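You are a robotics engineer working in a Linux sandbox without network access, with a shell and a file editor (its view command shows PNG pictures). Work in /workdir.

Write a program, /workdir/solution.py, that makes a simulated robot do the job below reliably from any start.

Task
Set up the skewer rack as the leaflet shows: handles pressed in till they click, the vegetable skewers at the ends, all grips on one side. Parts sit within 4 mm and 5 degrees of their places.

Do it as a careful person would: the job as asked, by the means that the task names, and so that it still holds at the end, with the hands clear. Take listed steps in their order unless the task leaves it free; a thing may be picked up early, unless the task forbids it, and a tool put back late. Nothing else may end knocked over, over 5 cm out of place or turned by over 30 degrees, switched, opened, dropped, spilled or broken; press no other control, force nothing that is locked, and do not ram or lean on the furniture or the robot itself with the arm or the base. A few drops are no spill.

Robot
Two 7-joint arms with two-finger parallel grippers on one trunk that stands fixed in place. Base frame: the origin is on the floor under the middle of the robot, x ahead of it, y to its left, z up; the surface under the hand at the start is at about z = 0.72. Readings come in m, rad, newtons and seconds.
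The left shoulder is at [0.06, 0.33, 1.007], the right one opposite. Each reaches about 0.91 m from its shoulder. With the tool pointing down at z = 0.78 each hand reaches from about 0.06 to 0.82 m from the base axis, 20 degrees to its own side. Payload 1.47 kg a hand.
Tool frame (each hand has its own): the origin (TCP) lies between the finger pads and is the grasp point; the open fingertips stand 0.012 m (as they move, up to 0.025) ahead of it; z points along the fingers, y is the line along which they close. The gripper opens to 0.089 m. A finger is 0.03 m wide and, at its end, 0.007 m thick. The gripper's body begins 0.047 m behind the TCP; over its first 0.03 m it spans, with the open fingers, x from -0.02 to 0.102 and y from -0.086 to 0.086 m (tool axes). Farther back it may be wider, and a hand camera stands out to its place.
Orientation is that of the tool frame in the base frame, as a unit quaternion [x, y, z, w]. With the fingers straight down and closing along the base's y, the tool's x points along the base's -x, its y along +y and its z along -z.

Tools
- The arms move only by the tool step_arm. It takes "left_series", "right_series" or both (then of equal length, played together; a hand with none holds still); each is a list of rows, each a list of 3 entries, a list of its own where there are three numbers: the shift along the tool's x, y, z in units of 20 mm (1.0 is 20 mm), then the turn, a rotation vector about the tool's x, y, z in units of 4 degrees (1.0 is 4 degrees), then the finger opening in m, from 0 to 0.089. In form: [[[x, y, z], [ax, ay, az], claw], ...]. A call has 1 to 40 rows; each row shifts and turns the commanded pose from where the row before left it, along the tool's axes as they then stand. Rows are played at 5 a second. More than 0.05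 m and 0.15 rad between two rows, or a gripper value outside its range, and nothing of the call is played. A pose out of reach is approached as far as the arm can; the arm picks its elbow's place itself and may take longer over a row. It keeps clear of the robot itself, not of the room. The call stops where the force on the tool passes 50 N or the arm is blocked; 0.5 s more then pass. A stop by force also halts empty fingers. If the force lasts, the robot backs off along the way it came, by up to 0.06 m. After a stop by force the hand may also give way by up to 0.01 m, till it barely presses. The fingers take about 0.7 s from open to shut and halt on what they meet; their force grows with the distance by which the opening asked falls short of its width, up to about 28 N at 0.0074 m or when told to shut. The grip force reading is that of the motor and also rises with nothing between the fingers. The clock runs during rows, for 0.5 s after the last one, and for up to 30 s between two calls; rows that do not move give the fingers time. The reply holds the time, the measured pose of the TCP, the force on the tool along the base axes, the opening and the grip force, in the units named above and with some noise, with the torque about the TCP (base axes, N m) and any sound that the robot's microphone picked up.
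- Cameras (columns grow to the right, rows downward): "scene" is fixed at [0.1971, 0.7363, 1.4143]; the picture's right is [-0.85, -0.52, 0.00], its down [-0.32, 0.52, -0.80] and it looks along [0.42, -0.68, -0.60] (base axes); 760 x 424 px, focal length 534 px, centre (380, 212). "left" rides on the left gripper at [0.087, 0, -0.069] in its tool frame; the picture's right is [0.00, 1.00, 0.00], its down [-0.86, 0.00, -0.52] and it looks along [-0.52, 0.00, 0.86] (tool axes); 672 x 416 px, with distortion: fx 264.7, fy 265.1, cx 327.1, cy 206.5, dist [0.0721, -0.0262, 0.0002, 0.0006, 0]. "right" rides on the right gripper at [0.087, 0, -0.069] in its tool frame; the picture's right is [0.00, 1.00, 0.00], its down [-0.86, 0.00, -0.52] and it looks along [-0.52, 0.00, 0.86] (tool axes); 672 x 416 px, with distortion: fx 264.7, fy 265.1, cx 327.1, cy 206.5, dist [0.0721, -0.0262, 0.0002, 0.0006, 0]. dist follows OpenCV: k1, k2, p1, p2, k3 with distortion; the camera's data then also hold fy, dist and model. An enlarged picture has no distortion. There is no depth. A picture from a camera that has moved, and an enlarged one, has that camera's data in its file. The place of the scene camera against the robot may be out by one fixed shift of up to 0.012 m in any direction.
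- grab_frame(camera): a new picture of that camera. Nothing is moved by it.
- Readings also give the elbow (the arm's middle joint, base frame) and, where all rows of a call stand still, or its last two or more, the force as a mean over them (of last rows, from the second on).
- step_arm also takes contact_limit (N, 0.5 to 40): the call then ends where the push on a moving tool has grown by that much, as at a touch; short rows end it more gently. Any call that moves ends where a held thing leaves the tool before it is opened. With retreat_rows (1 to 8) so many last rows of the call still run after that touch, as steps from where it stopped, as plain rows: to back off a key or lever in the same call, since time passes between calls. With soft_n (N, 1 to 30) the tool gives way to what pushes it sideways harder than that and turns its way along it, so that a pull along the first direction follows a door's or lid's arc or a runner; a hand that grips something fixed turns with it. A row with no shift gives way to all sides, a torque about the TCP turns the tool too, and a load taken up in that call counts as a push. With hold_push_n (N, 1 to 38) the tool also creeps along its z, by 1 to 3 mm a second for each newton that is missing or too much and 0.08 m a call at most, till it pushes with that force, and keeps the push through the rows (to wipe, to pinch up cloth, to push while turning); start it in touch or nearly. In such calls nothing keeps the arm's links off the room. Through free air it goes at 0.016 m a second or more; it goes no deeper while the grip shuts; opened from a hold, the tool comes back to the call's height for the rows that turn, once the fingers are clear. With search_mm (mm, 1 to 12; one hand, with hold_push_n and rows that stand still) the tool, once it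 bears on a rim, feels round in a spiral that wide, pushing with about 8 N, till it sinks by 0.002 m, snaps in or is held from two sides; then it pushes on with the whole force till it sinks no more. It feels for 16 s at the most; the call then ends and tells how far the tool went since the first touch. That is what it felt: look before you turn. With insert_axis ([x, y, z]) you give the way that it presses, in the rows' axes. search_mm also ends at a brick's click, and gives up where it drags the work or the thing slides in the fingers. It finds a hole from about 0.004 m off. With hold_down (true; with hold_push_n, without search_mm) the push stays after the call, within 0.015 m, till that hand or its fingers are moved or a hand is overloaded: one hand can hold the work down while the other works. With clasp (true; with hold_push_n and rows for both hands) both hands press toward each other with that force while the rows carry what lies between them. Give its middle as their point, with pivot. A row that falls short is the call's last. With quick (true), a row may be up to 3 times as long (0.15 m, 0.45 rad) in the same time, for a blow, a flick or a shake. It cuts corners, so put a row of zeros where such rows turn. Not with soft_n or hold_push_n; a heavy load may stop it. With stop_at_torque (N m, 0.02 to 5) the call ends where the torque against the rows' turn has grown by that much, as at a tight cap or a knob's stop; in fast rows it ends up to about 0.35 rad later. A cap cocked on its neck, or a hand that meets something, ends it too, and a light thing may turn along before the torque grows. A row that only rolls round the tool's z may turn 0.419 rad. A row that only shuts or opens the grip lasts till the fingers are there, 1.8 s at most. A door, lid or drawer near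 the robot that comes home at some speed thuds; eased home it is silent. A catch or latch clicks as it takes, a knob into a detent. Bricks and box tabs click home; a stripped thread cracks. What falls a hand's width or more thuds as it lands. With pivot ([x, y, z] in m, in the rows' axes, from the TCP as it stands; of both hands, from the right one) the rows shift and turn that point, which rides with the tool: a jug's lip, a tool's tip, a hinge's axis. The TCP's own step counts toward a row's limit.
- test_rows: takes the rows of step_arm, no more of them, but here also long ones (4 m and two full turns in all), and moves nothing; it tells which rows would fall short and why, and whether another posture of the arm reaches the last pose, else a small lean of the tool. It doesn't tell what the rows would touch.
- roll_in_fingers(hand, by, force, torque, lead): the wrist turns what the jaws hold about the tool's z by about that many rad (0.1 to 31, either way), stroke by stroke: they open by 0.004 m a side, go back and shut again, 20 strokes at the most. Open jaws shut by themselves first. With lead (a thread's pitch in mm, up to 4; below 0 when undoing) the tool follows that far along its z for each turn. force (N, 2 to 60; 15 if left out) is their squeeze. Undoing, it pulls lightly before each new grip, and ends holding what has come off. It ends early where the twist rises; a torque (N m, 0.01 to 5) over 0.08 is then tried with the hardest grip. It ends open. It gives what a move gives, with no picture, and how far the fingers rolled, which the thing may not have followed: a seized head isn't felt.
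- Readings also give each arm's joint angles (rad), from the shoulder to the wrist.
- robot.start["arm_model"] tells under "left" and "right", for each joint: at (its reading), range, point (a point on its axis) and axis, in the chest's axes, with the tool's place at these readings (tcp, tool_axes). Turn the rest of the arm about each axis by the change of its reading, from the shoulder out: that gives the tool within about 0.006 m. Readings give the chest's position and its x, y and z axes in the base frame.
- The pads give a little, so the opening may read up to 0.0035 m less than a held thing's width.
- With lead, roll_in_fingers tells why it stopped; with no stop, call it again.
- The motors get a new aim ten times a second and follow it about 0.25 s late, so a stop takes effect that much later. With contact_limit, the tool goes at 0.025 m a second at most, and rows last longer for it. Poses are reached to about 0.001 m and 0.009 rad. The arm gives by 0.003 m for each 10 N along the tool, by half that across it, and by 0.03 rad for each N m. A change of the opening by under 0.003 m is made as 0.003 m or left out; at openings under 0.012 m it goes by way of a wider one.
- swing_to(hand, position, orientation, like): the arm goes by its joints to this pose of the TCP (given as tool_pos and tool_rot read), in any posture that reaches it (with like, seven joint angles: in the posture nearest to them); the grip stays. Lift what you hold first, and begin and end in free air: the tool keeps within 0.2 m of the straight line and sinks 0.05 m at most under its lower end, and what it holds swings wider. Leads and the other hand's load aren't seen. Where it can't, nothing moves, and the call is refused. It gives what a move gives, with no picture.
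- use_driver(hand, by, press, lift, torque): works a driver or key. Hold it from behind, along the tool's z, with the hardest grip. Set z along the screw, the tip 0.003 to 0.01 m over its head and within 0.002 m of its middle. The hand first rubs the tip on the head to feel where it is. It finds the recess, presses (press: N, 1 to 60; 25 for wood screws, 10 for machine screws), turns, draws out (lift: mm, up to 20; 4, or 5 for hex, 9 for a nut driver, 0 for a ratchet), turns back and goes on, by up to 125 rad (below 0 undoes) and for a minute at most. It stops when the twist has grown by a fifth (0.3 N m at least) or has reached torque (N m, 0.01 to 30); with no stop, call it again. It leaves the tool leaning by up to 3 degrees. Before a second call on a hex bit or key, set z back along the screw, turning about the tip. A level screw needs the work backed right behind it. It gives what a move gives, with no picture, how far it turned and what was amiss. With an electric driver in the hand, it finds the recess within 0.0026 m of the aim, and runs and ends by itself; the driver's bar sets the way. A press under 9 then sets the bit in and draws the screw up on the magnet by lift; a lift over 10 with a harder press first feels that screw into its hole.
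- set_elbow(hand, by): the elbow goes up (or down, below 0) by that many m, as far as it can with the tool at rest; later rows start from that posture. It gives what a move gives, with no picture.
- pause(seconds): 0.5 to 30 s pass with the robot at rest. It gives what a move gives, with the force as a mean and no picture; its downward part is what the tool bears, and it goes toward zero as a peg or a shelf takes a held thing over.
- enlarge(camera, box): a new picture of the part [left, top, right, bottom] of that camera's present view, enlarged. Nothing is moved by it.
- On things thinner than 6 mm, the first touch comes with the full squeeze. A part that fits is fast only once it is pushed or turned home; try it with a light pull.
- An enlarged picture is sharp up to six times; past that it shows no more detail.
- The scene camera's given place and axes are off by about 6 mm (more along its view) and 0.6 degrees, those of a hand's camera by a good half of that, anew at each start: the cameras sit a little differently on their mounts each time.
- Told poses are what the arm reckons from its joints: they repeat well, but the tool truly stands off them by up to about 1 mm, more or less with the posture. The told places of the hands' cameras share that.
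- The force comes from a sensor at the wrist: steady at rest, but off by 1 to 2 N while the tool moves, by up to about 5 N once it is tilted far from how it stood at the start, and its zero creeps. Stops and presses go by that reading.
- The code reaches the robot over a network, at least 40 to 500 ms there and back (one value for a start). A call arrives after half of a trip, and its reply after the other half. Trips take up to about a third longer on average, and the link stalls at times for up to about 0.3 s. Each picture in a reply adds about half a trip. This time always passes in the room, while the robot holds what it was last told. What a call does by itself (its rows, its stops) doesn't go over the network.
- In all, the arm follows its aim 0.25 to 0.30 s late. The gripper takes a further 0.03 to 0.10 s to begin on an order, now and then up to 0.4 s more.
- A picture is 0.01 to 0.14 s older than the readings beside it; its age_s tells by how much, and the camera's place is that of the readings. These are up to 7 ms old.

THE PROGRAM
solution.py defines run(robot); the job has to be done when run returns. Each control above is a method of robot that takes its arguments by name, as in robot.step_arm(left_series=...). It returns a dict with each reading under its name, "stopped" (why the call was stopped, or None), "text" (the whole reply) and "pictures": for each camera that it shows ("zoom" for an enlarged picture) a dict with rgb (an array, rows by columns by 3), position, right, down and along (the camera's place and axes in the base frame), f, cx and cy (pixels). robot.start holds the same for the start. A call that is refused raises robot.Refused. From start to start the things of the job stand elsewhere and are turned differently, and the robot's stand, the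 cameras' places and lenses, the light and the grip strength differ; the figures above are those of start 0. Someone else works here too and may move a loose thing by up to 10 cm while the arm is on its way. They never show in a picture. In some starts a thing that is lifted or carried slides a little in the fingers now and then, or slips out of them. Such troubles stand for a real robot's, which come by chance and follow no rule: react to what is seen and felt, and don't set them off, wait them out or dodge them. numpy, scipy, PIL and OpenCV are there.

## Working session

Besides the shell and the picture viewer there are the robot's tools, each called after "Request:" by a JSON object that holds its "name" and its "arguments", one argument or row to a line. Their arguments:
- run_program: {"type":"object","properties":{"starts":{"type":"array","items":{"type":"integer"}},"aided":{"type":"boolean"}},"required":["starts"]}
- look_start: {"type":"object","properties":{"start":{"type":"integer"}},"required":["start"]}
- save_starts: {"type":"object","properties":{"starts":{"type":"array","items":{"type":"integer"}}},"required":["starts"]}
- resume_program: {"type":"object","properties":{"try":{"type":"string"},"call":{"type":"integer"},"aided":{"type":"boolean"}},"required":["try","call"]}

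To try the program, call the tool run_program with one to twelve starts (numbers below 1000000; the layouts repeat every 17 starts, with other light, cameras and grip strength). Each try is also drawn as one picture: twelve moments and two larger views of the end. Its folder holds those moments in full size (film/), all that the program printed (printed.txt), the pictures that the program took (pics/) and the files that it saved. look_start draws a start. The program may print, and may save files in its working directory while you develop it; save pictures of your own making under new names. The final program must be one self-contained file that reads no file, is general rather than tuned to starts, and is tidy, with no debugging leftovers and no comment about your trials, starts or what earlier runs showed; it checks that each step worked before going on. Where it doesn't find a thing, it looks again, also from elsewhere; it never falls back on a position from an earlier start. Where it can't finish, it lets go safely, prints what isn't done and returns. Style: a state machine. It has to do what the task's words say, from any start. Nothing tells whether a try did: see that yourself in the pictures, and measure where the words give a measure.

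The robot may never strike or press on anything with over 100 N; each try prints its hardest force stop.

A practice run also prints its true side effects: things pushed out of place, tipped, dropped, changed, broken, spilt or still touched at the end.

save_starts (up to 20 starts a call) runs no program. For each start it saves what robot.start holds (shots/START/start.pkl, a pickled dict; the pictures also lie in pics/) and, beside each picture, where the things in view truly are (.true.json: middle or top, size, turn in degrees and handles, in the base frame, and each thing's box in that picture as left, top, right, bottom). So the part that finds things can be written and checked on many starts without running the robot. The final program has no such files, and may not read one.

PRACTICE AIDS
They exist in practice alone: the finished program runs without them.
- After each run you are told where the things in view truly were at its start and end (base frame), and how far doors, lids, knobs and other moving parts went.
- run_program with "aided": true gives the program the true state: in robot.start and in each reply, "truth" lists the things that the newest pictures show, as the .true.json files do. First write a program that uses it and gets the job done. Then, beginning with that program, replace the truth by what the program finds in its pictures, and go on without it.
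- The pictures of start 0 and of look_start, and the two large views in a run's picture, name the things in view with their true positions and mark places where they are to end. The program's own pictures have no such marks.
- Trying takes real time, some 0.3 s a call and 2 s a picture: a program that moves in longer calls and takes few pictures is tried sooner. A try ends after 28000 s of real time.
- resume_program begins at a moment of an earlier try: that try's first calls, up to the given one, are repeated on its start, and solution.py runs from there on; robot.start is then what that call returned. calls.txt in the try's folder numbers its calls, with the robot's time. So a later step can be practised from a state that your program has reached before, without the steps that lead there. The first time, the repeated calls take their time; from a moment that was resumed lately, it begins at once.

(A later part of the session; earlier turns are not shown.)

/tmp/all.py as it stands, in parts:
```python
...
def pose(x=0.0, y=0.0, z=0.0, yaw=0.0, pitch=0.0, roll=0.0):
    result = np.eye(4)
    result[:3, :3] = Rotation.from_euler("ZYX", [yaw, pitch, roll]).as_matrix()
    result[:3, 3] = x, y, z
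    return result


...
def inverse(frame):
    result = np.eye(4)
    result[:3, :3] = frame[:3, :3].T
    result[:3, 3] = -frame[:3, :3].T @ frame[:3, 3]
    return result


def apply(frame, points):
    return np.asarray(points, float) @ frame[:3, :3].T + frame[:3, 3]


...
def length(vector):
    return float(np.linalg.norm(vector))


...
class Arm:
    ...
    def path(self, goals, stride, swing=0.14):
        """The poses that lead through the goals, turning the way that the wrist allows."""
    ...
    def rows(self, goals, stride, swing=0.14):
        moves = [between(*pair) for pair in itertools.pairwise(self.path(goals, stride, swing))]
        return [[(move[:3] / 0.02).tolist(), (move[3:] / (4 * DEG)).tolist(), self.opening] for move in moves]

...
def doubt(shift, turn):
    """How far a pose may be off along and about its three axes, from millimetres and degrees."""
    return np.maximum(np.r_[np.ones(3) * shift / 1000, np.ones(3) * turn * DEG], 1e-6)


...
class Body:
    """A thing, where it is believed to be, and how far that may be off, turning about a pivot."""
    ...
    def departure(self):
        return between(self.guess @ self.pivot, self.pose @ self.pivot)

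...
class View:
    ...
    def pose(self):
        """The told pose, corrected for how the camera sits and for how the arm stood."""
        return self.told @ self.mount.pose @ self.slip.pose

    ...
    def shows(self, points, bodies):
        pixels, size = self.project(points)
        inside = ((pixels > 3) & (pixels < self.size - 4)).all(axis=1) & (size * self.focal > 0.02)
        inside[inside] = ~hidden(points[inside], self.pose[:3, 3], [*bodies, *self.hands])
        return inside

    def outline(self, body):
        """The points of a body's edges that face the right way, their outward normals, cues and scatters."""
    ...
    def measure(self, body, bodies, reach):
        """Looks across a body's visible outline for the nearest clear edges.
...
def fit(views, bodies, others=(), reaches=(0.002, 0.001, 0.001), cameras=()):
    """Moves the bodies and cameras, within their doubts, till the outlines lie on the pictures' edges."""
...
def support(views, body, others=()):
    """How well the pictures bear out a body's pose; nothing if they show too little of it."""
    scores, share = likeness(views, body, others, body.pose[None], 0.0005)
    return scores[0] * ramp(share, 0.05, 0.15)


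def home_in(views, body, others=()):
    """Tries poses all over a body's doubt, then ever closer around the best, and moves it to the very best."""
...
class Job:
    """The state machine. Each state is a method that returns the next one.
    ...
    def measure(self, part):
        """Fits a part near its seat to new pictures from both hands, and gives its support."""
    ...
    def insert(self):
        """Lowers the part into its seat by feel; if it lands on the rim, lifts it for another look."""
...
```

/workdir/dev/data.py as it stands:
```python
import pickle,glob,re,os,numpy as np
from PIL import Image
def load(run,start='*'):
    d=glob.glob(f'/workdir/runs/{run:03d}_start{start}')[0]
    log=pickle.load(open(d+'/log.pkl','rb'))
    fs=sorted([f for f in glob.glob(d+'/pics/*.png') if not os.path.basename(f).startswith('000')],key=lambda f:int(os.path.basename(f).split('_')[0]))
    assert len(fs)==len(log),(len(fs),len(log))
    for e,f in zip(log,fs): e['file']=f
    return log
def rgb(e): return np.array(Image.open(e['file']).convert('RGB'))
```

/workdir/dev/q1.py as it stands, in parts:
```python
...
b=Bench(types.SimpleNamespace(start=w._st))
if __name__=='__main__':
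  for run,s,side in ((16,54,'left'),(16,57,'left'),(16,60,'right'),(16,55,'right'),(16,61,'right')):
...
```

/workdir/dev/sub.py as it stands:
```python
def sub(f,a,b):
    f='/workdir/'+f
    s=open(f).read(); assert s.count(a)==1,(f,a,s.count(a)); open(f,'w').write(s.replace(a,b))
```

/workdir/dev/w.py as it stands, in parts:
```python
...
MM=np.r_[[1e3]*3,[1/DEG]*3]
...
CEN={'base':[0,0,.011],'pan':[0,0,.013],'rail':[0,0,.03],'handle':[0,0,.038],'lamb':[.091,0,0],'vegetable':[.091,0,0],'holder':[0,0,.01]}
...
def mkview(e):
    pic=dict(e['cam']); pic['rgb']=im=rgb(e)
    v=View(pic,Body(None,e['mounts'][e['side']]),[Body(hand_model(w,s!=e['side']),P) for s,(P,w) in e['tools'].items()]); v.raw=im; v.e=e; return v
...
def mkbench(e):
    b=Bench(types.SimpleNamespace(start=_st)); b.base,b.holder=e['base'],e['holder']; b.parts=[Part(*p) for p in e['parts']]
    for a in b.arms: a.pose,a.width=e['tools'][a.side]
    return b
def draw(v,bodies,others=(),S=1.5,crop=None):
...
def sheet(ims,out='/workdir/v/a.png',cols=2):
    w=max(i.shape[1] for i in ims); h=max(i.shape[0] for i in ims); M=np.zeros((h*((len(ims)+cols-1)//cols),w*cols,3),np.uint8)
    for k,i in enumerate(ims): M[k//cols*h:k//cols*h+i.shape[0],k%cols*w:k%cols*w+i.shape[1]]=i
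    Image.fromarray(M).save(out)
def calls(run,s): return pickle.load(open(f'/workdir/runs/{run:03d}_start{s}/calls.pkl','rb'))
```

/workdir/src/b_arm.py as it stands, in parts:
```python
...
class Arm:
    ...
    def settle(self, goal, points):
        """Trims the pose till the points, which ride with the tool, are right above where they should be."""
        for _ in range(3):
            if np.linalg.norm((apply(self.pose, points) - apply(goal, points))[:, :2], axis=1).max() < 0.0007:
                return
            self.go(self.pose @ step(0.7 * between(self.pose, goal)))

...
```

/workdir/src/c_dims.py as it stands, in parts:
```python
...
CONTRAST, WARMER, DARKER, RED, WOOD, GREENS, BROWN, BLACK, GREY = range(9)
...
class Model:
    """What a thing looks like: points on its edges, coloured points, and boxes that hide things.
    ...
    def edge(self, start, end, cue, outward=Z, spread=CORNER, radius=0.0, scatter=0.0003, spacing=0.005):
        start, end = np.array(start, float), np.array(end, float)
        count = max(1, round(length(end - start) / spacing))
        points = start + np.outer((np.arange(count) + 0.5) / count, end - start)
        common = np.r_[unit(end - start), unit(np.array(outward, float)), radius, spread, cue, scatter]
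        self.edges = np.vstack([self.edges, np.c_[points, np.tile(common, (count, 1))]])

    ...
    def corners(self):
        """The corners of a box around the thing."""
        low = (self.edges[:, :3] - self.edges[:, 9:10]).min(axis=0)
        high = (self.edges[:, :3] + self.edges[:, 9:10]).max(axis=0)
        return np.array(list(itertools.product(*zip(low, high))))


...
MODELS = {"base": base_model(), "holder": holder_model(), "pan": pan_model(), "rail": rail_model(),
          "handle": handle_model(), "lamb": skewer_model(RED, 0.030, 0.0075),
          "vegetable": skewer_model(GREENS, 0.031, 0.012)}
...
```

```bash
cd /workdir && grep -n -A14 "approach t.*handle" runs/016_start54/out.txt | cut -c1-170 | head -32; cat > /tmp/h.py <<'E'
import sys; sys.path.insert(0,'/workdir/dev')
from w import *
L=load(16,54)
ims=[]
for i in (52,53,86,87):
    e=L[i]; v=mkview(e); b=mkbench(e); n=L[i+(2 if i%2==0 else 1)]
    P=e['tools'][e['worker']][0]@n['held']
    print(i,e['side'],e['cam']['position'],[t for t in e['truth'] if 'handle' in t['name']][:1], e['seat'][:3,3], e['tools'][e['worker']][0][:3,2])
    ims.append(draw(v,[Body(MODELS['handle'],P),Body(MODELS['base'],e['base'])],S=1.3))
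sheet(ims)
E
python /tmp/h.py
```

```text
47:approach t=164 call 95 handle
48-    #32 track holder [0.71] err [ 0.8  0.5 -0.5] yaw -0.5 tilt 0.5/0
49-    #33 track holder [0.77] err [ 0.2  0.2 -0.7] yaw -0.4 tilt 0.5/0
50-     left hold pitch/roll [ 0. 10.] err [-0.2  0.9 -0. ] yaw -0.7 tilt 0.2/0
51-  grasp t=170 call 99 
52-     width 0.0154
53-    #34 track base [0.64] err [-0.5  0.4 -0.1] yaw -0.4 tilt 0.1/0
54-    #35 measure 0.40 moved [ 1.3  0.  -0.1  0.9  1.5  0.3] err [ 0.5  0.3 -0.7] yaw 0.7 tilt 1.9/1 | base err [0. 1. 0.] yaw -0.4 tilt 0
55-  insert t=191 call 111 
56-     height 18.0 push [-0.2  0.   0.2] -> align
57-    #37 measure 0.45 moved [ 0.2  0.  -1.  -0.3  1.2  0.2] err [-0.   1.4 -1.7] yaw 0.9 tilt 0.9/3 | base err [0. 1. 0.] yaw -0.4 tilt 0
58-    #39 measure 0.43 moved [ 0.   0.  -0.3  0.3 -0.3  0. ] err [ 0.2  1.4 -2.1] yaw 0.5 tilt 0.1/3 | base err [0. 1. 0.] yaw -0.4 tilt 0
59-  insert t=204 call 124 
60-     height 17.8 push [-0.2  0.1 -0.3] -> align
61-    #41 measure 0.43 moved [ 0.1  0.   0.1 -0.7  0.5  0.1] err [-0.2  0.5 -2.2] yaw 0.6 tilt 0.4/3 | base err [0. 1. 0.] yaw -0.4 tilt 0
--
127:approach t=485 call 312 handle
128-    #94 track holder [0.76] err [ 1.2 -0.  -0.6] yaw -0.5 tilt 0.3/0
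129-    #95 track holder [0.79] err [ 0.7 -0.2 -0.6] yaw -0.6 tilt 0.5/0
130-     left hold pitch/roll [ 0. -0.] err [ 0.5  1.3 -0. ] yaw -0.7 tilt 0.3/0
131-  grasp t=493 call 316 
132-     width 0.0157
133-    #96 track base [0.69] err [ 0.6  1.3 -0.8] yaw -0.4 tilt 0.1/0
134-    #97 measure 0.40 moved [-0.2  0.1  0.3 -1.3 -0.1  0.5] err [-0.5  0.1 -0.1] yaw 0.2 tilt 1.2/2 | base err [-0.4  0.5  0. ] yaw -0.3 
135-  insert t=512 call 328 
136-     height 1.6 push [0.1 0.1 1. ] -> press
137-  press t=517 call 330 
138-     height -1.2 push [ 2.8 -0.7  0.3] -> let_go
139-survey t=528 call 338 
140-    #99 search base [0.55, 0.55, 0.55, 0.36] ['err [-0.5  1.   0. ] yaw -0.6 tilt 0.4/0']
141-    #100 track base [0.63] err [-0.2  1.6 -0.8] yaw -0.5 tilt 0.3/0
52 right [ 0.5 -0.1  1. ] [{'name': 'rack handle', 'centre': [0.481, 0.385, 0.765], 'size': [0.016, 0.072, 0.076], 'yaw': -11.0, 'tilt': 0, 'foot_top_z': [0.727, 0.803]}] [-0.1  0.   0. ] [ 0.1 -0.1 -1. ]
53 left [ 0.7 -0.1  0.9] [{'name': 'rack handle', 'centre': [0.481, 0.385, 0.765], 'size': [0.016, 0.072, 0.076], 'yaw': -11.0, 'tilt': 0, 'foot_top_z': [0.727, 0.803]}] [-0.1  0.   0. ] [ 0.1 -0.1 -1. ]
86 right [ 0.5 -0.1  1. ] [{'name': 'rack handle', 'centre': [0.481, 0.385, 0.765], 'size': [0.016, 0.072, 0.076], 'yaw': -11.0, 'tilt': 0, 'foot_top_z': [0.727, 0.803]}] [-0.1  0.   0. ] [ 0.1 -0.1 -1. ]
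87 left [ 0.7 -0.1  0.9] [{'name': 'rack handle', 'centre': [0.481, 0.385, 0.765], 'size': [0.016, 0.072, 0.076], 'yaw': -11.0, 'tilt': 0, 'foot_top_z': [0.727, 0.803]}] [-0.1  0.   0. ] [ 0.1 -0.1 -1. ]
```

View /workdir/v/a.png

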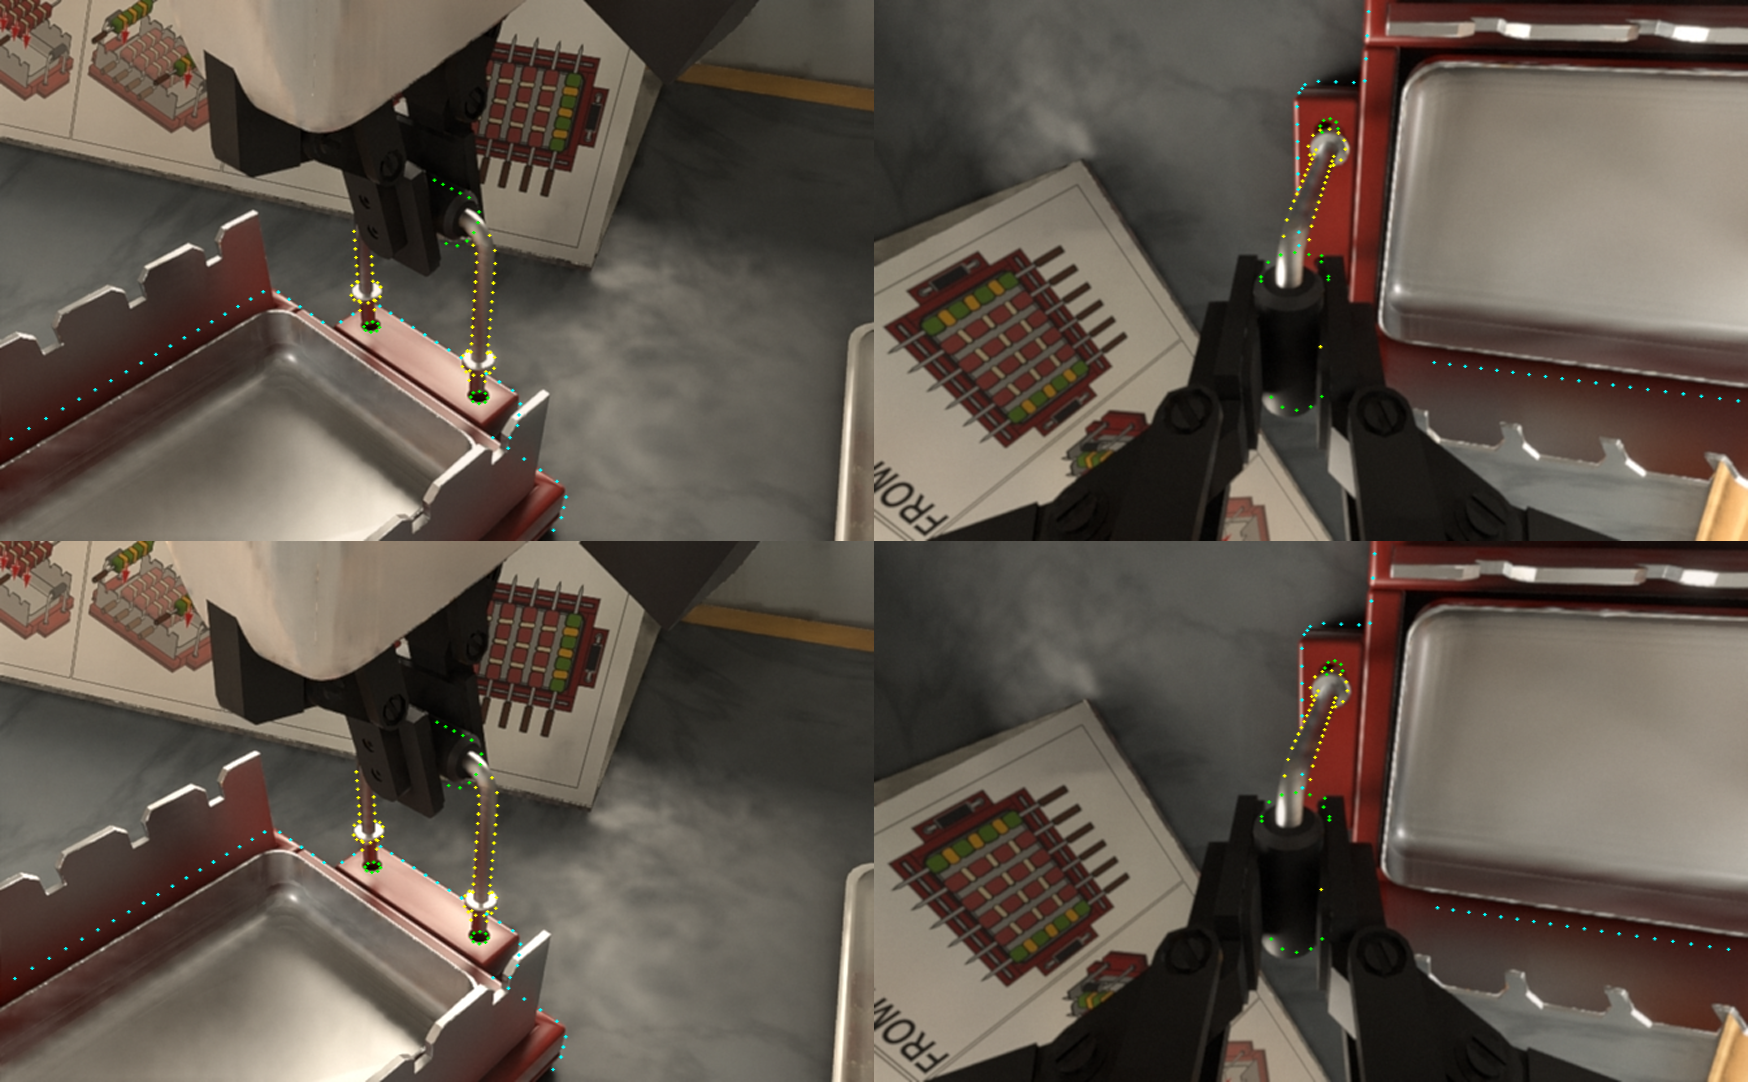

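```bash
cd /workdir && cat > /tmp/h.py <<'E'
import sys; sys.path.insert(0,'/workdir/dev')
from w import *
L=load(16,54)
ims=[]
for i in (35,36,86,87):
    e=L[i]; v=mkview(e); b=mkbench(e); n=L[i+(2 if e['side']=='right' else 1)]
    P=e['tools'][e['worker']][0]@n['held']
    np.set_printoptions(precision=4)
    print(i,e['side'],[t for t in e['truth'] if 'handle' in t['name']][1:], apply(P,CEN['handle']),apply(P,MODELS['handle'].corners)[:,2])
    bd=Body(MODELS['handle'],P); v.raw=(255*(v.raw/255.)**0.6).astype(np.uint8)
    ims.append(draw(v,[bd,Body(MODELS['base'],e['base'])],S=3,crop=bd.corners()))
sheet(ims,cols=4)
C=calls(16,54)
for c in C[111:124]: print(c[0],c[2].get('left_tool_pos'),c[2].get('left_mean force',c[2].get('left_wrist_force')),c[2].get('left_ft_torque'),(c[2].get('stopped') or '')[:40])
E
python /tmp/h.py
```

```text
35 right [{'name': 'rack handle', 'centre': [0.705, -0.015, 0.791], 'size': [0.016, 0.072, 0.076], 'yaw': -24.0, 'tilt': 1, 'foot_top_z': [0.753, 0.829]}] [ 0.7051 -0.0156  0.7903] [0.7549 0.8293 0.7551 0.8295 0.7526 0.8271 0.7528 0.8273]
36 left [{'name': 'rack handle', 'centre': [0.705, -0.015, 0.791], 'size': [0.016, 0.072, 0.076], 'yaw': -24.0, 'tilt': 1, 'foot_top_z': [0.753, 0.829]}] [ 0.7051 -0.0156  0.7903] [0.7549 0.8293 0.7551 0.8295 0.7526 0.8271 0.7528 0.8273]
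86 right [{'name': 'rack handle', 'centre': [0.703, -0.015, 0.787], 'size': [0.016, 0.072, 0.076], 'yaw': -24.0, 'tilt': 3, 'foot_top_z': [0.747, 0.826]}] [ 0.7044 -0.0151  0.7848] [0.7484 0.8229 0.7484 0.8229 0.7482 0.8227 0.7481 0.8226]
87 left [{'name': 'rack handle', 'centre': [0.703, -0.015, 0.787], 'size': [0.016, 0.072, 0.076], 'yaw': -24.0, 'tilt': 3, 'foot_top_z': [0.747, 0.826]}] [ 0.7044 -0.0151  0.7848] [0.7484 0.8229 0.7484 0.8229 0.7482 0.8227 0.7481 0.8226]
step_arm [0.7048, -0.014, 0.8211] [-0.2, -0.3, -0.4] [0.05, -0.04, 0.03] 
step_arm [0.7048, -0.014, 0.8197] [-0.1, -0.3, -0.5] [0.05, -0.02, 0.02] 
step_arm [0.7053, -0.014, 0.8164] [-0.1, -0.5, 0.4] [0.05, -0.07, 0.01] stopped in row 6 (left hand): the force 
step_arm [0.7054, -0.0143, 0.8163] [-1.48, 0.06, 3.65] [0.18, 0.02, 0.05] 
step_arm [0.7048, -0.0147, 0.8157] [-1.57, 0.15, 7.0] [0.25, 0.03, 0.05] 
step_arm [0.704, -0.0128, 0.8214] [-0.3, -0.3, -0.3] [0.05, -0.05, 0.02] 
step_arm [0.7041, -0.0129, 0.8217] [-0.17, -0.33, -0.28] [0.04, -0.03, 0.01] 
enlarge None None None 
enlarge None None None 
step_arm [0.7049, -0.0134, 0.8277] [0.0, -0.3, -0.5] [0.05, -0.01, 0.02] 
step_arm [0.7049, -0.0135, 0.8285] [0.01, -0.29, -0.52] [0.07, -0.01, 0.02] 
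enlarge None None None 
enlarge None None None 
```

View /workdir/v/a.png

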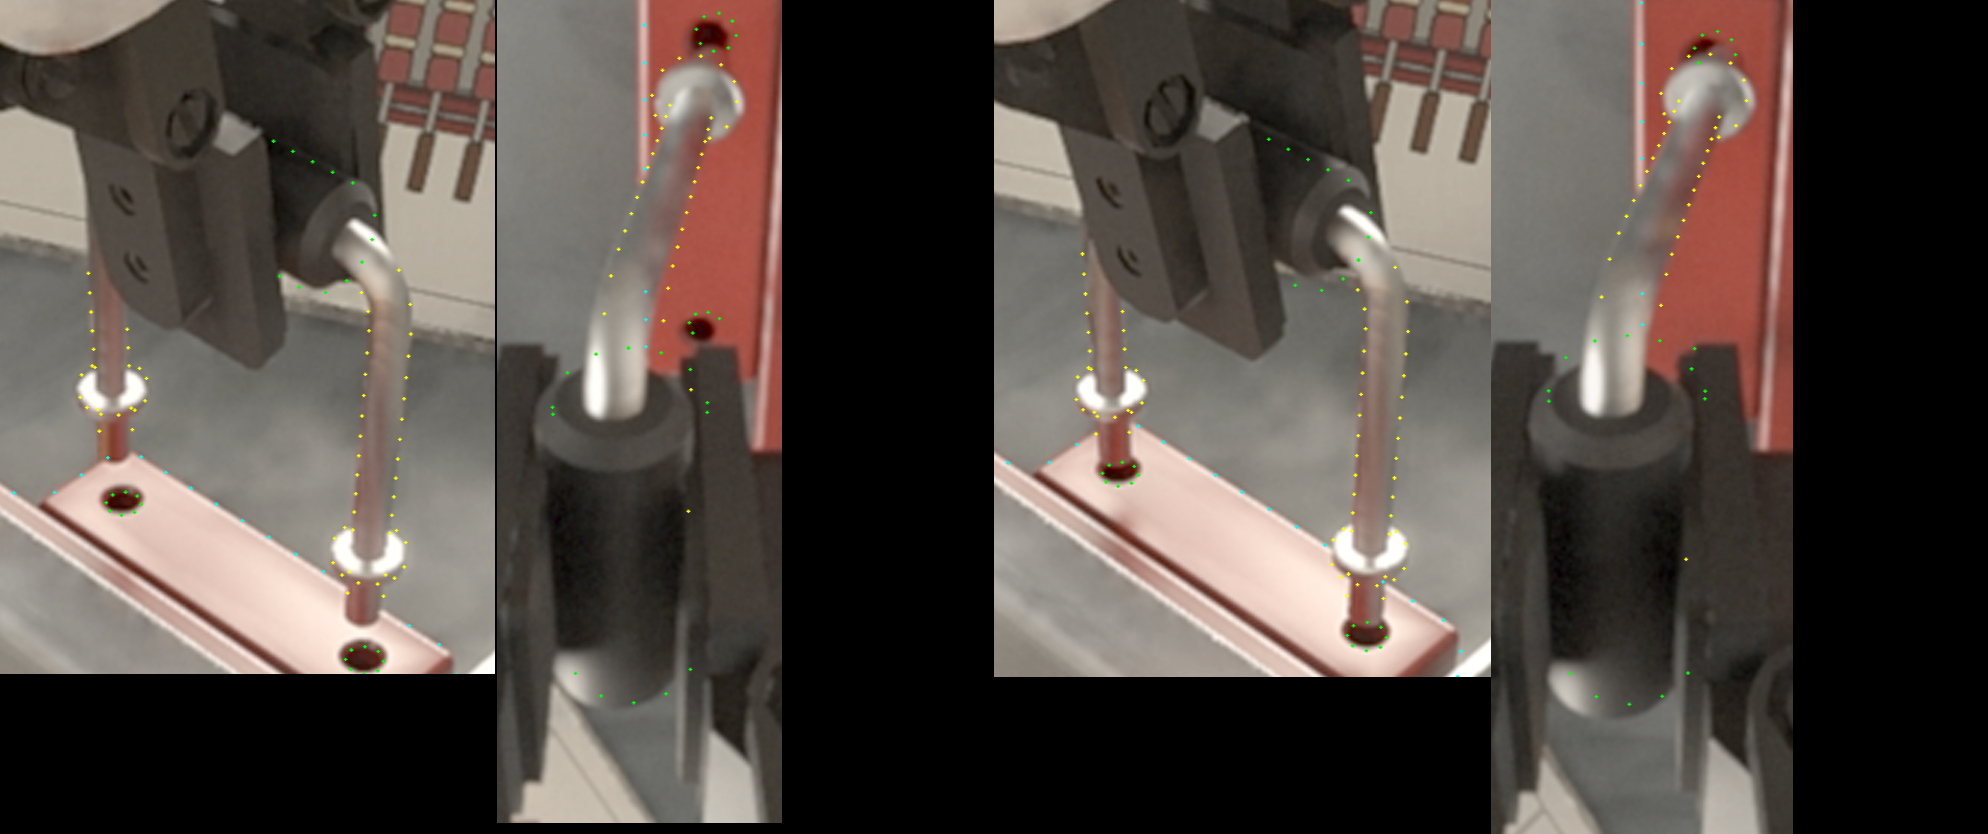

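```bash
cd /workdir && cat > dev/mb.py <<'E'
# replay Job.measure on logged picture pairs
import sys; sys.path.insert(0,'/workdir/dev')
from w import *
import w
def pairs(run,s,tags=('align',)):
    L=load(run,s); i=0
    while i<len(L)-1:
        if L[i]['tag'] in tags and L[i+1]['tag']==L[i]['tag'] and L[i]['side']!=L[i]['worker']: yield i,L[i],L[i+1]; i+=2
        else: i+=1
def replay(e,f,slide=None,cls=None):
    job=(cls or Job).__new__(cls or Job); b=job.bench=mkbench(e); V={x['side']:mkview(x) for x in(e,f)}
    b.look=lambda arm,points=None:V[arm.side]
    job.worker=getattr(b,e['worker']); job.held=e['held']; job.seat=e['seat']; job.surveyed=False
    job.part=min((p for p in b.parts if p.kind==e['kind']),key=lambda p:length(p.pose-e['part']))
    h=job.handling
    part=Body(job.part.model,job.worker.pose@job.held,h.slide if slide is None else slide,apply(inverse(job.held),h.pinch*Z))
    s=job.measure(part)
    return job,part,s,V[e['side']],V[f['side']]
if __name__=='__main__':
    ims=[]
    for i,e,f in pairs(16,54):
        if i in(35,86):
            job,part,s,side,top=replay(e,f); print(i,s,part.departure()*MM,side.slip.departure()*MM,top.slip.departure()*MM)
            for v in(side,top):
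                v.raw=(255*(v.raw/255.)**0.6).astype(np.uint8); ims.append(draw(v,[part,Body(MODELS['base'],e['base'])],S=3,crop=part.corners()))
    sheet(ims,cols=4)
E
python dev/mb.py; sed -n 55,126p runs/016_start54/out.txt | grep -E "measure|height" | cut -c1-110
```

```text
35 0.40028738993331137 [ 1.3  0.  -0.1  0.9  1.5  0.3] [-0.1  0.4 -0.  -0.1  0.  -0. ] [-0.2 -0.1 -0.   0.  -0.  -0. ]
86 0.4146773398911076 [-0.1  0.  -0.6 -0.   0.3 -0. ] [ 0.   0.4 -0.1 -0.1 -0.  -0. ] [-0.3 -0.1  0.   0.  -0.  -0. ]
     height 18.0 push [-0.2  0.   0.2] -> align
    #37 measure 0.45 moved [ 0.2  0.  -1.  -0.3  1.2  0.2] err [-0.   1.4 -1.7] yaw 0.9 tilt 0.9/3 | base err 
    #39 measure 0.43 moved [ 0.   0.  -0.3  0.3 -0.3  0. ] err [ 0.2  1.4 -2.1] yaw 0.5 tilt 0.1/3 | base err 
     height 17.8 push [-0.2  0.1 -0.3] -> align
    #41 measure 0.43 moved [ 0.1  0.   0.1 -0.7  0.5  0.1] err [-0.2  0.5 -2.2] yaw 0.6 tilt 0.4/3 | base err 
    #43 measure 0.45 moved [-0.1  0.  -0.3 -0.3 -0.2  0. ] err [ 0.1  0.7 -2.6] yaw 0.6 tilt 0.6/3 | base err 
    #50 measure 0.41 moved [-0.2  0.   0.1 -0.2  0.1  0.1] err [-0.7  0.8 -2.1] yaw 0.9 tilt 0.3/3 | base err 
     height 17.8 push [ 0.   0.5 -0.1] -> align
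    #52 measure 0.39 moved [-0.3  0.  -0.3 -0.3  0.1  0.1] err [-0.6  0.7 -2.2] yaw 1.4 tilt 0.7/4 | base err 
    #54 measure 0.43 moved [-0.   0.   0.1 -0.  -0.2  0. ] err [-0.2  1.1 -2.4] yaw 1.4 tilt 0.0/3 | base err 
     height 17.5 push [-0.2  0.2 -0.4] -> align
    #56 measure 0.43 moved [ 0.1  0.   0.  -0.2  0.2  0. ] err [-0.6  1.4 -2.8] yaw 0.9 tilt 0.3/3 | base err 
    #58 measure 0.42 moved [ 0.3  0.  -0.3 -0.1 -0.   0.1] err [-0.6  0.7 -2. ] yaw 1.1 tilt 0.5/3 | base err 
    #65 measure 0.44 moved [-0.3  0.   0.2  0.7  0.3  0.1] err [-1.   0.9 -2. ] yaw 0.7 tilt 0.8/2 | base err 
     height 17.8 push [ 0.1 -0.1  0.1] -> align
    #67 measure 0.43 moved [-0.   0.   0.2  0.3  0.3 -0.1] err [-0.   0.9 -1.9] yaw 0.6 tilt 0.1/3 | base err 
    #69 measure 0.43 moved [ 0.3  0.   0.  -0.3 -0.1  0.1] err [-0.1  0.8 -1.9] yaw 0.7 tilt 0.2/3 | base err 
     height 17.6 push [-0.1  0.1 -0.1] -> align
    #71 measure 0.45 moved [ 0.   0.  -0.1 -0.2 -0.  -0.1] err [-0.6  0.6 -2.7] yaw 0.4 tilt 0.6/3 | base err 
    #73 measure 0.44 moved [-0.3  0.   0.4  0.1  0.1 -0.1] err [-0.2  0.5 -1.7] yaw 0.4 tilt 0.1/3 | base err 
    #80 measure 0.45 moved [ 0.1  0.   0.1 -0.5  0.1  0. ] err [ 0.3  0.8 -1.8] yaw 0.7 tilt 0.7/3 | base err 
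     height 17.7 push [-0.1 -0.2 -0.1] -> align
    #82 measure 0.43 moved [-0.1  0.   0.  -0.1 -0.1 -0.2] err [-0.2  1.4 -2.1] yaw 1.1 tilt 0.1/3 | base err 
    #84 measure 0.41 moved [ 0.3  0.   0.  -0.1  0.  -0. ] err [-0.4  1.  -2.3] yaw 0.6 tilt 0.1/3 | base err 
     height 17.8 push [0.1 0.1 0. ] -> align
    #86 measure 0.41 moved [-0.1  0.  -0.6 -0.   0.3 -0. ] err [-0.4  1.3 -2.2] yaw 0.6 tilt 0.2/3 | base err 
    #88 measure 0.41 moved [ 0.2  0.   0.2 -0.2 -0.2 -0.1] err [ 0.2  0.9 -2.4] yaw 0.5 tilt 0.4/3 | base err 
     height 0.8 push [-0.1  0.2  0.8] -> press
     height -3.7 push [ 0.3 -2.1  0.5] -> let_go
```

View /workdir/v/a.png

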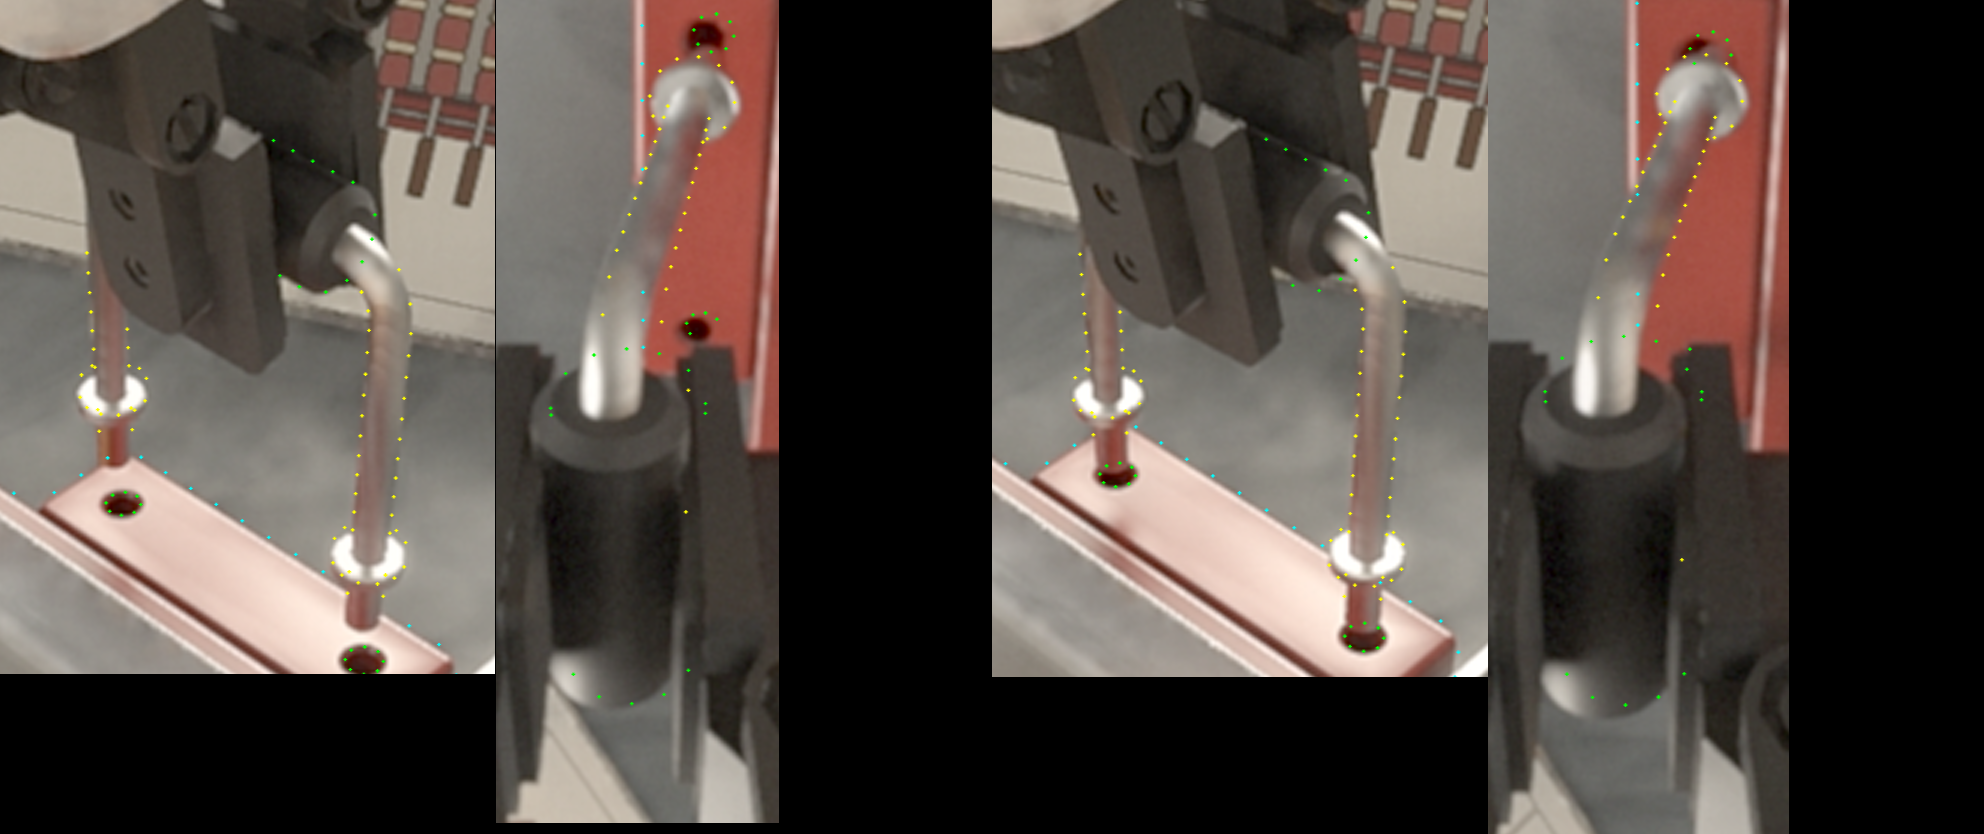

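```bash
cd /workdir && cat > dev/f1.py <<'E'
import sys; sys.path.insert(0,'/workdir/dev')
from w import *
import w
def fingers(width,hx=0.015,tip0=0.025,thick=0.007):
    m=Model(); tip=tip0-1.55*width**2
    for s in(-1,1):
        y=s*width/2; o=y+s*thick
        m.edge((hx,y,tip),(-hx,y,tip),DARKER,Z-s*Y,spacing=0.002)
        m.edge((hx,y,tip),(hx,o,tip),DARKER,Z+X,spacing=0.002)
        m.edge((-hx,y,tip),(-hx,y,tip-0.03),DARKER,-X-s*Y,spacing=0.002)
        m.edge((hx,o,tip),(hx,o,tip-0.02),DARKER,X+s*Y,spacing=0.002)
    return m
if __name__=='__main__':
  ims=[]
  for run,s in((16,54),(14,48)):
    L=load(run,s); M=L[-1]['mounts']
    e=dict(L[0]); e['mounts']=M; v=mkview(e); v.hands=[]; P,wd=e['tools'][e['side']]; print(wd)
    v.raw=(255*(v.raw/255.)**0.6).astype(np.uint8)
    b=Body(fingers(wd),P); c=b.corners()
    for k in(-1,1): ims.append(draw(v,[b],S=5,crop=apply(P,[(x,k*y,z) for x in(-.02,.02) for y in(.04,.06) for z in(-.02,.018)])))
  sheet(ims,cols=2)
E
python dev/f1.py
```

```text
0.089
0.0888
```

View /workdir/v/a.png

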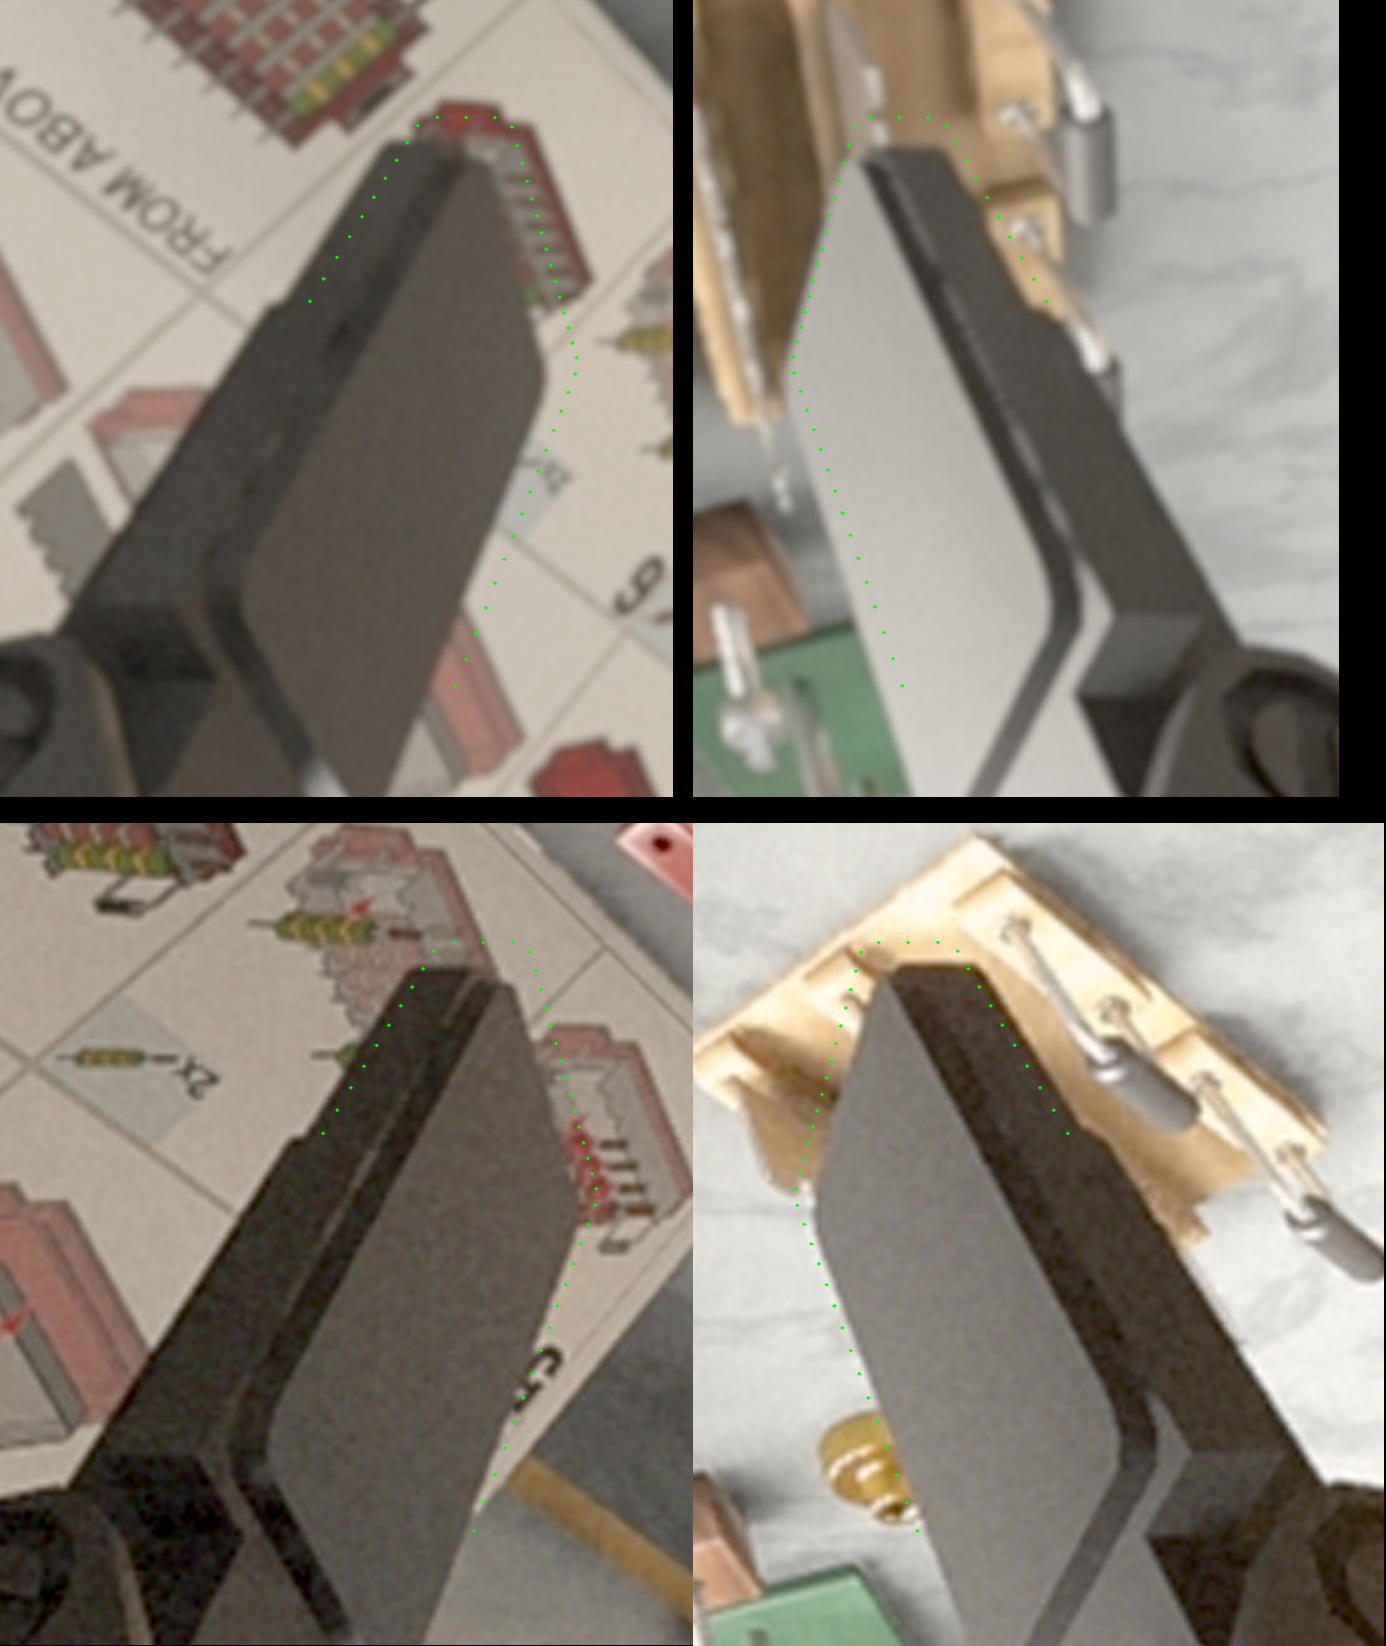

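```bash
cd /workdir && cat > dev/f2.py <<'E'
import sys; sys.path.insert(0,'/workdir/dev')
from w import *
import w
def fingers(width,p):
    # p: tip of side face, tip of pad, pad inset (y), pad far edge x, thickness at tip, thickness 18 mm back
    m=Model(); d=1.55*width**2; tip=p[0]-d; pad=p[1]-d; hx=0.015
    for s in(-1,1):
        y=s*width/2
        m.edge((hx,y+s*0.002,tip),(hx,y+s*0.007,tip),CONTRAST,Z+X,spacing=0.001)
        m.edge((0.011,y+s*p[2],pad),(-0.011,y+s*p[2],pad),CONTRAST,Z-s*Y,spacing=0.003)
        m.edge((p[3],y+s*p[2],pad-0.003),(p[3],y+s*p[2],pad-0.027),CONTRAST,-X-s*Y,spacing=0.003)
        m.edge((hx,y+s*p[4],tip-0.002),(hx,y+s*p[5],tip-0.016),CONTRAST,X+s*Y,spacing=0.002)
    return m
def views():
    out=[]
    for d in sorted(glob.glob('/workdir/runs/01[346]_start*')):
        run,s=int(d.split('/')[-1][:3]),int(d.split('start')[1]); L=load(run,s); M=[e for e in L if 'mounts' in e][-1]['mounts']
        for side in('left','right'):
            E=[e for e in L if e['side']==side and e['tag'] in('survey','choose') and e['cam']['f']<330 and e['tools'][side][1]>0.087]
            V=[]
            for e in E[:3]:
                e=dict(e); e['mounts']=M; v=mkview(e); v.hands=[]; V.append(v)
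            out.append((run,s,side,V))
    return out
if __name__=='__main__':
    A=views(); p=np.array([0.0228,0.0235,0.0,-0.015,0.0075,0.008])
    for it in range(4):
        R=[];rows=[]
        for run,s,side,V in A:
            r=[]
            for v in V:
                P,wd=v.e['tools'][side]; b=Body(fingers(wd,p),P,doubt((2,2,2),0.3),(0,0,0.005)); home_in([v],b); fit([v],[b],(),(0.001,0.001,0.0007))
                r.append(np.r_[b.departure()*MM,support([v],b)])
                # gradient wrt params at the calibrated pose
                pts,nor,dist,cl,noise=v.measure(b,[],0.0007); o0=v.outline(b)[0]; sh=v.shows(o0,[])
                J=[]
                for k in range(6):
                    q=p.copy(); q[k]+=1e-5; o1=v.outline(Body(fingers(wd,q),b.pose))[0]; J.append(np.sum((o1-o0)[sh]*nor,1)/1e-5)
                base=np.sum((o0-v.outline(Body(fingers(wd,p),P))[0])[sh]*nor,1); ok=(cl>0.5)&(abs(dist)<0.0005)
                rows.append(np.c_[np.array(J).T,dist+base][ok])
            if r: R.append((run,s,side,np.array(r)))
        T=np.vstack(rows); dp=np.linalg.solve(T[:,:6].T@T[:,:6]+np.eye(6)*2,T[:,:6].T@T[:,6]); p=p+dp
        m=np.array([r[3].mean(0) for r in R]); np.set_printoptions(precision=2)
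        print('p',p*1e3,'mean',m.mean(0),'sd',m.std(0),'within',np.sqrt(np.mean([r[3].var(0,ddof=1) for r in R if len(r[3])>1],0)))
    for r in sorted(R,key=lambda r:-np.linalg.norm(r[3].mean(0)[:3]))[:12]: print(r[:3],r[3][:,[0,1,2,6]].round(1).tolist())
E
time OMP_NUM_THREADS=1 python dev/f2.py
```

```text
bash:  6211 Killed                     OMP_NUM_THREADS=1 python dev/f2.py

real	3m23.633s
user	0m8.071s
sys	1m0.189s
```

```bash
cd /workdir && python - <<'E'
import sys; sys.path.insert(0,'dev')
from sub import sub
sub('dev/f2.py',"e['mounts']=M; v=mkview(e); v.hands=[]; V.append(v)","e['mounts']=M; V.append(e)")
sub('dev/f2.py',"            for v in V:\n","            for e in V:\n                v=mkview(e); v.hands=[]\n")
sub('dev/f2.py',"range(4):\n        R","range(3):\n        R")
E
free -m | head -2; time OMP_NUM_THREADS=1 python dev/f2.py
```

```text
               total        used        free      shared  buff/cache   available
Mem:            3984         244        3836          13          55        3740
p [ 22.75  20.18  -1.28 -11.1    7.8    8.03] mean [ 0.55 -0.12 -0.8  -0.01 -0.01  0.01  0.73] sd [0.67 0.78 0.64 0.04 0.   0.04 0.05] within [0.3  0.3  0.28 0.02 0.   0.02 0.06]
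p [22.76 18.28 -2.32 -8.75  7.86  7.87] mean [-0.04 -0.12  0.   -0.   -0.    0.01  0.76] sd [0.7  0.78 0.66 0.05 0.   0.05 0.05] within [0.3  0.3  0.28 0.02 0.   0.02 0.06]
p [22.76 17.03 -3.02 -7.17  7.86  7.86] mean [-0.03 -0.1   0.01 -0.   -0.    0.01  0.75] sd [0.69 0.79 0.64 0.04 0.01 0.04 0.06] within [0.34 0.36 0.38 0.02 0.   0.02 0.06]
(14, 50, 'right') [[2.0, -0.2, -1.0, 0.6], [1.6, 0.6, -1.8, 0.8], [1.7, 0.8, -1.7, 0.8]]
(16, 61, 'left') [[1.4, 0.4, -1.7, 0.8], [1.4, 0.6, -1.7, 0.7], [1.8, 0.3, -1.5, 0.7]]
(13, 14, 'right') [[-1.8, 1.0, 0.2, 0.8], [-1.9, 1.3, 0.1, 0.8]]
(16, 61, 'right') [[0.8, -1.1, -1.7, 0.5], [1.5, -0.6, -1.3, 0.8], [1.6, -0.6, -1.7, 0.8]]
(13, 35, 'right') [[0.7, -1.7, -1.3, 0.8], [0.9, -1.7, -0.6, 0.8]]
(14, 36, 'right') [[-0.7, -1.9, 1.0, 0.6], [0.0, -1.6, 1.2, 0.7], [-0.3, -1.5, 1.5, 0.7]]
(13, 46, 'right') [[-1.3, 1.1, 1.4, 0.8], [-0.5, 0.9, 1.6, 0.8]]
(13, 36, 'right') [[-0.4, -1.6, 1.2, 0.7], [-0.3, -2.1, 0.9, 0.7], [0.1, -1.5, 0.9, 0.7]]
(14, 35, 'right') [[0.3, -1.6, -1.2, 0.7], [0.7, -1.3, -1.0, 0.8], [0.6, -1.6, -0.9, 0.8]]
(14, 51, 'right') [[1.3, -0.6, 0.8, 0.9], [1.4, -0.7, 0.8, 0.9], [1.5, -0.8, 0.8, 0.9]]
(16, 54, 'right') [[-0.8, -1.4, 1.1, 0.7], [-1.7, -0.0, 0.4, 0.6], [-0.7, -1.4, 1.1, 0.7]]
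(16, 54, 'left') [[-0.8, -1.6, -0.0, 0.8], [-0.8, -1.3, -0.3, 0.6], [-0.2, -1.6, 0.2, 0.6]]
real	0m24.663s
user	0m24.128s
sys	0m0.408s
```

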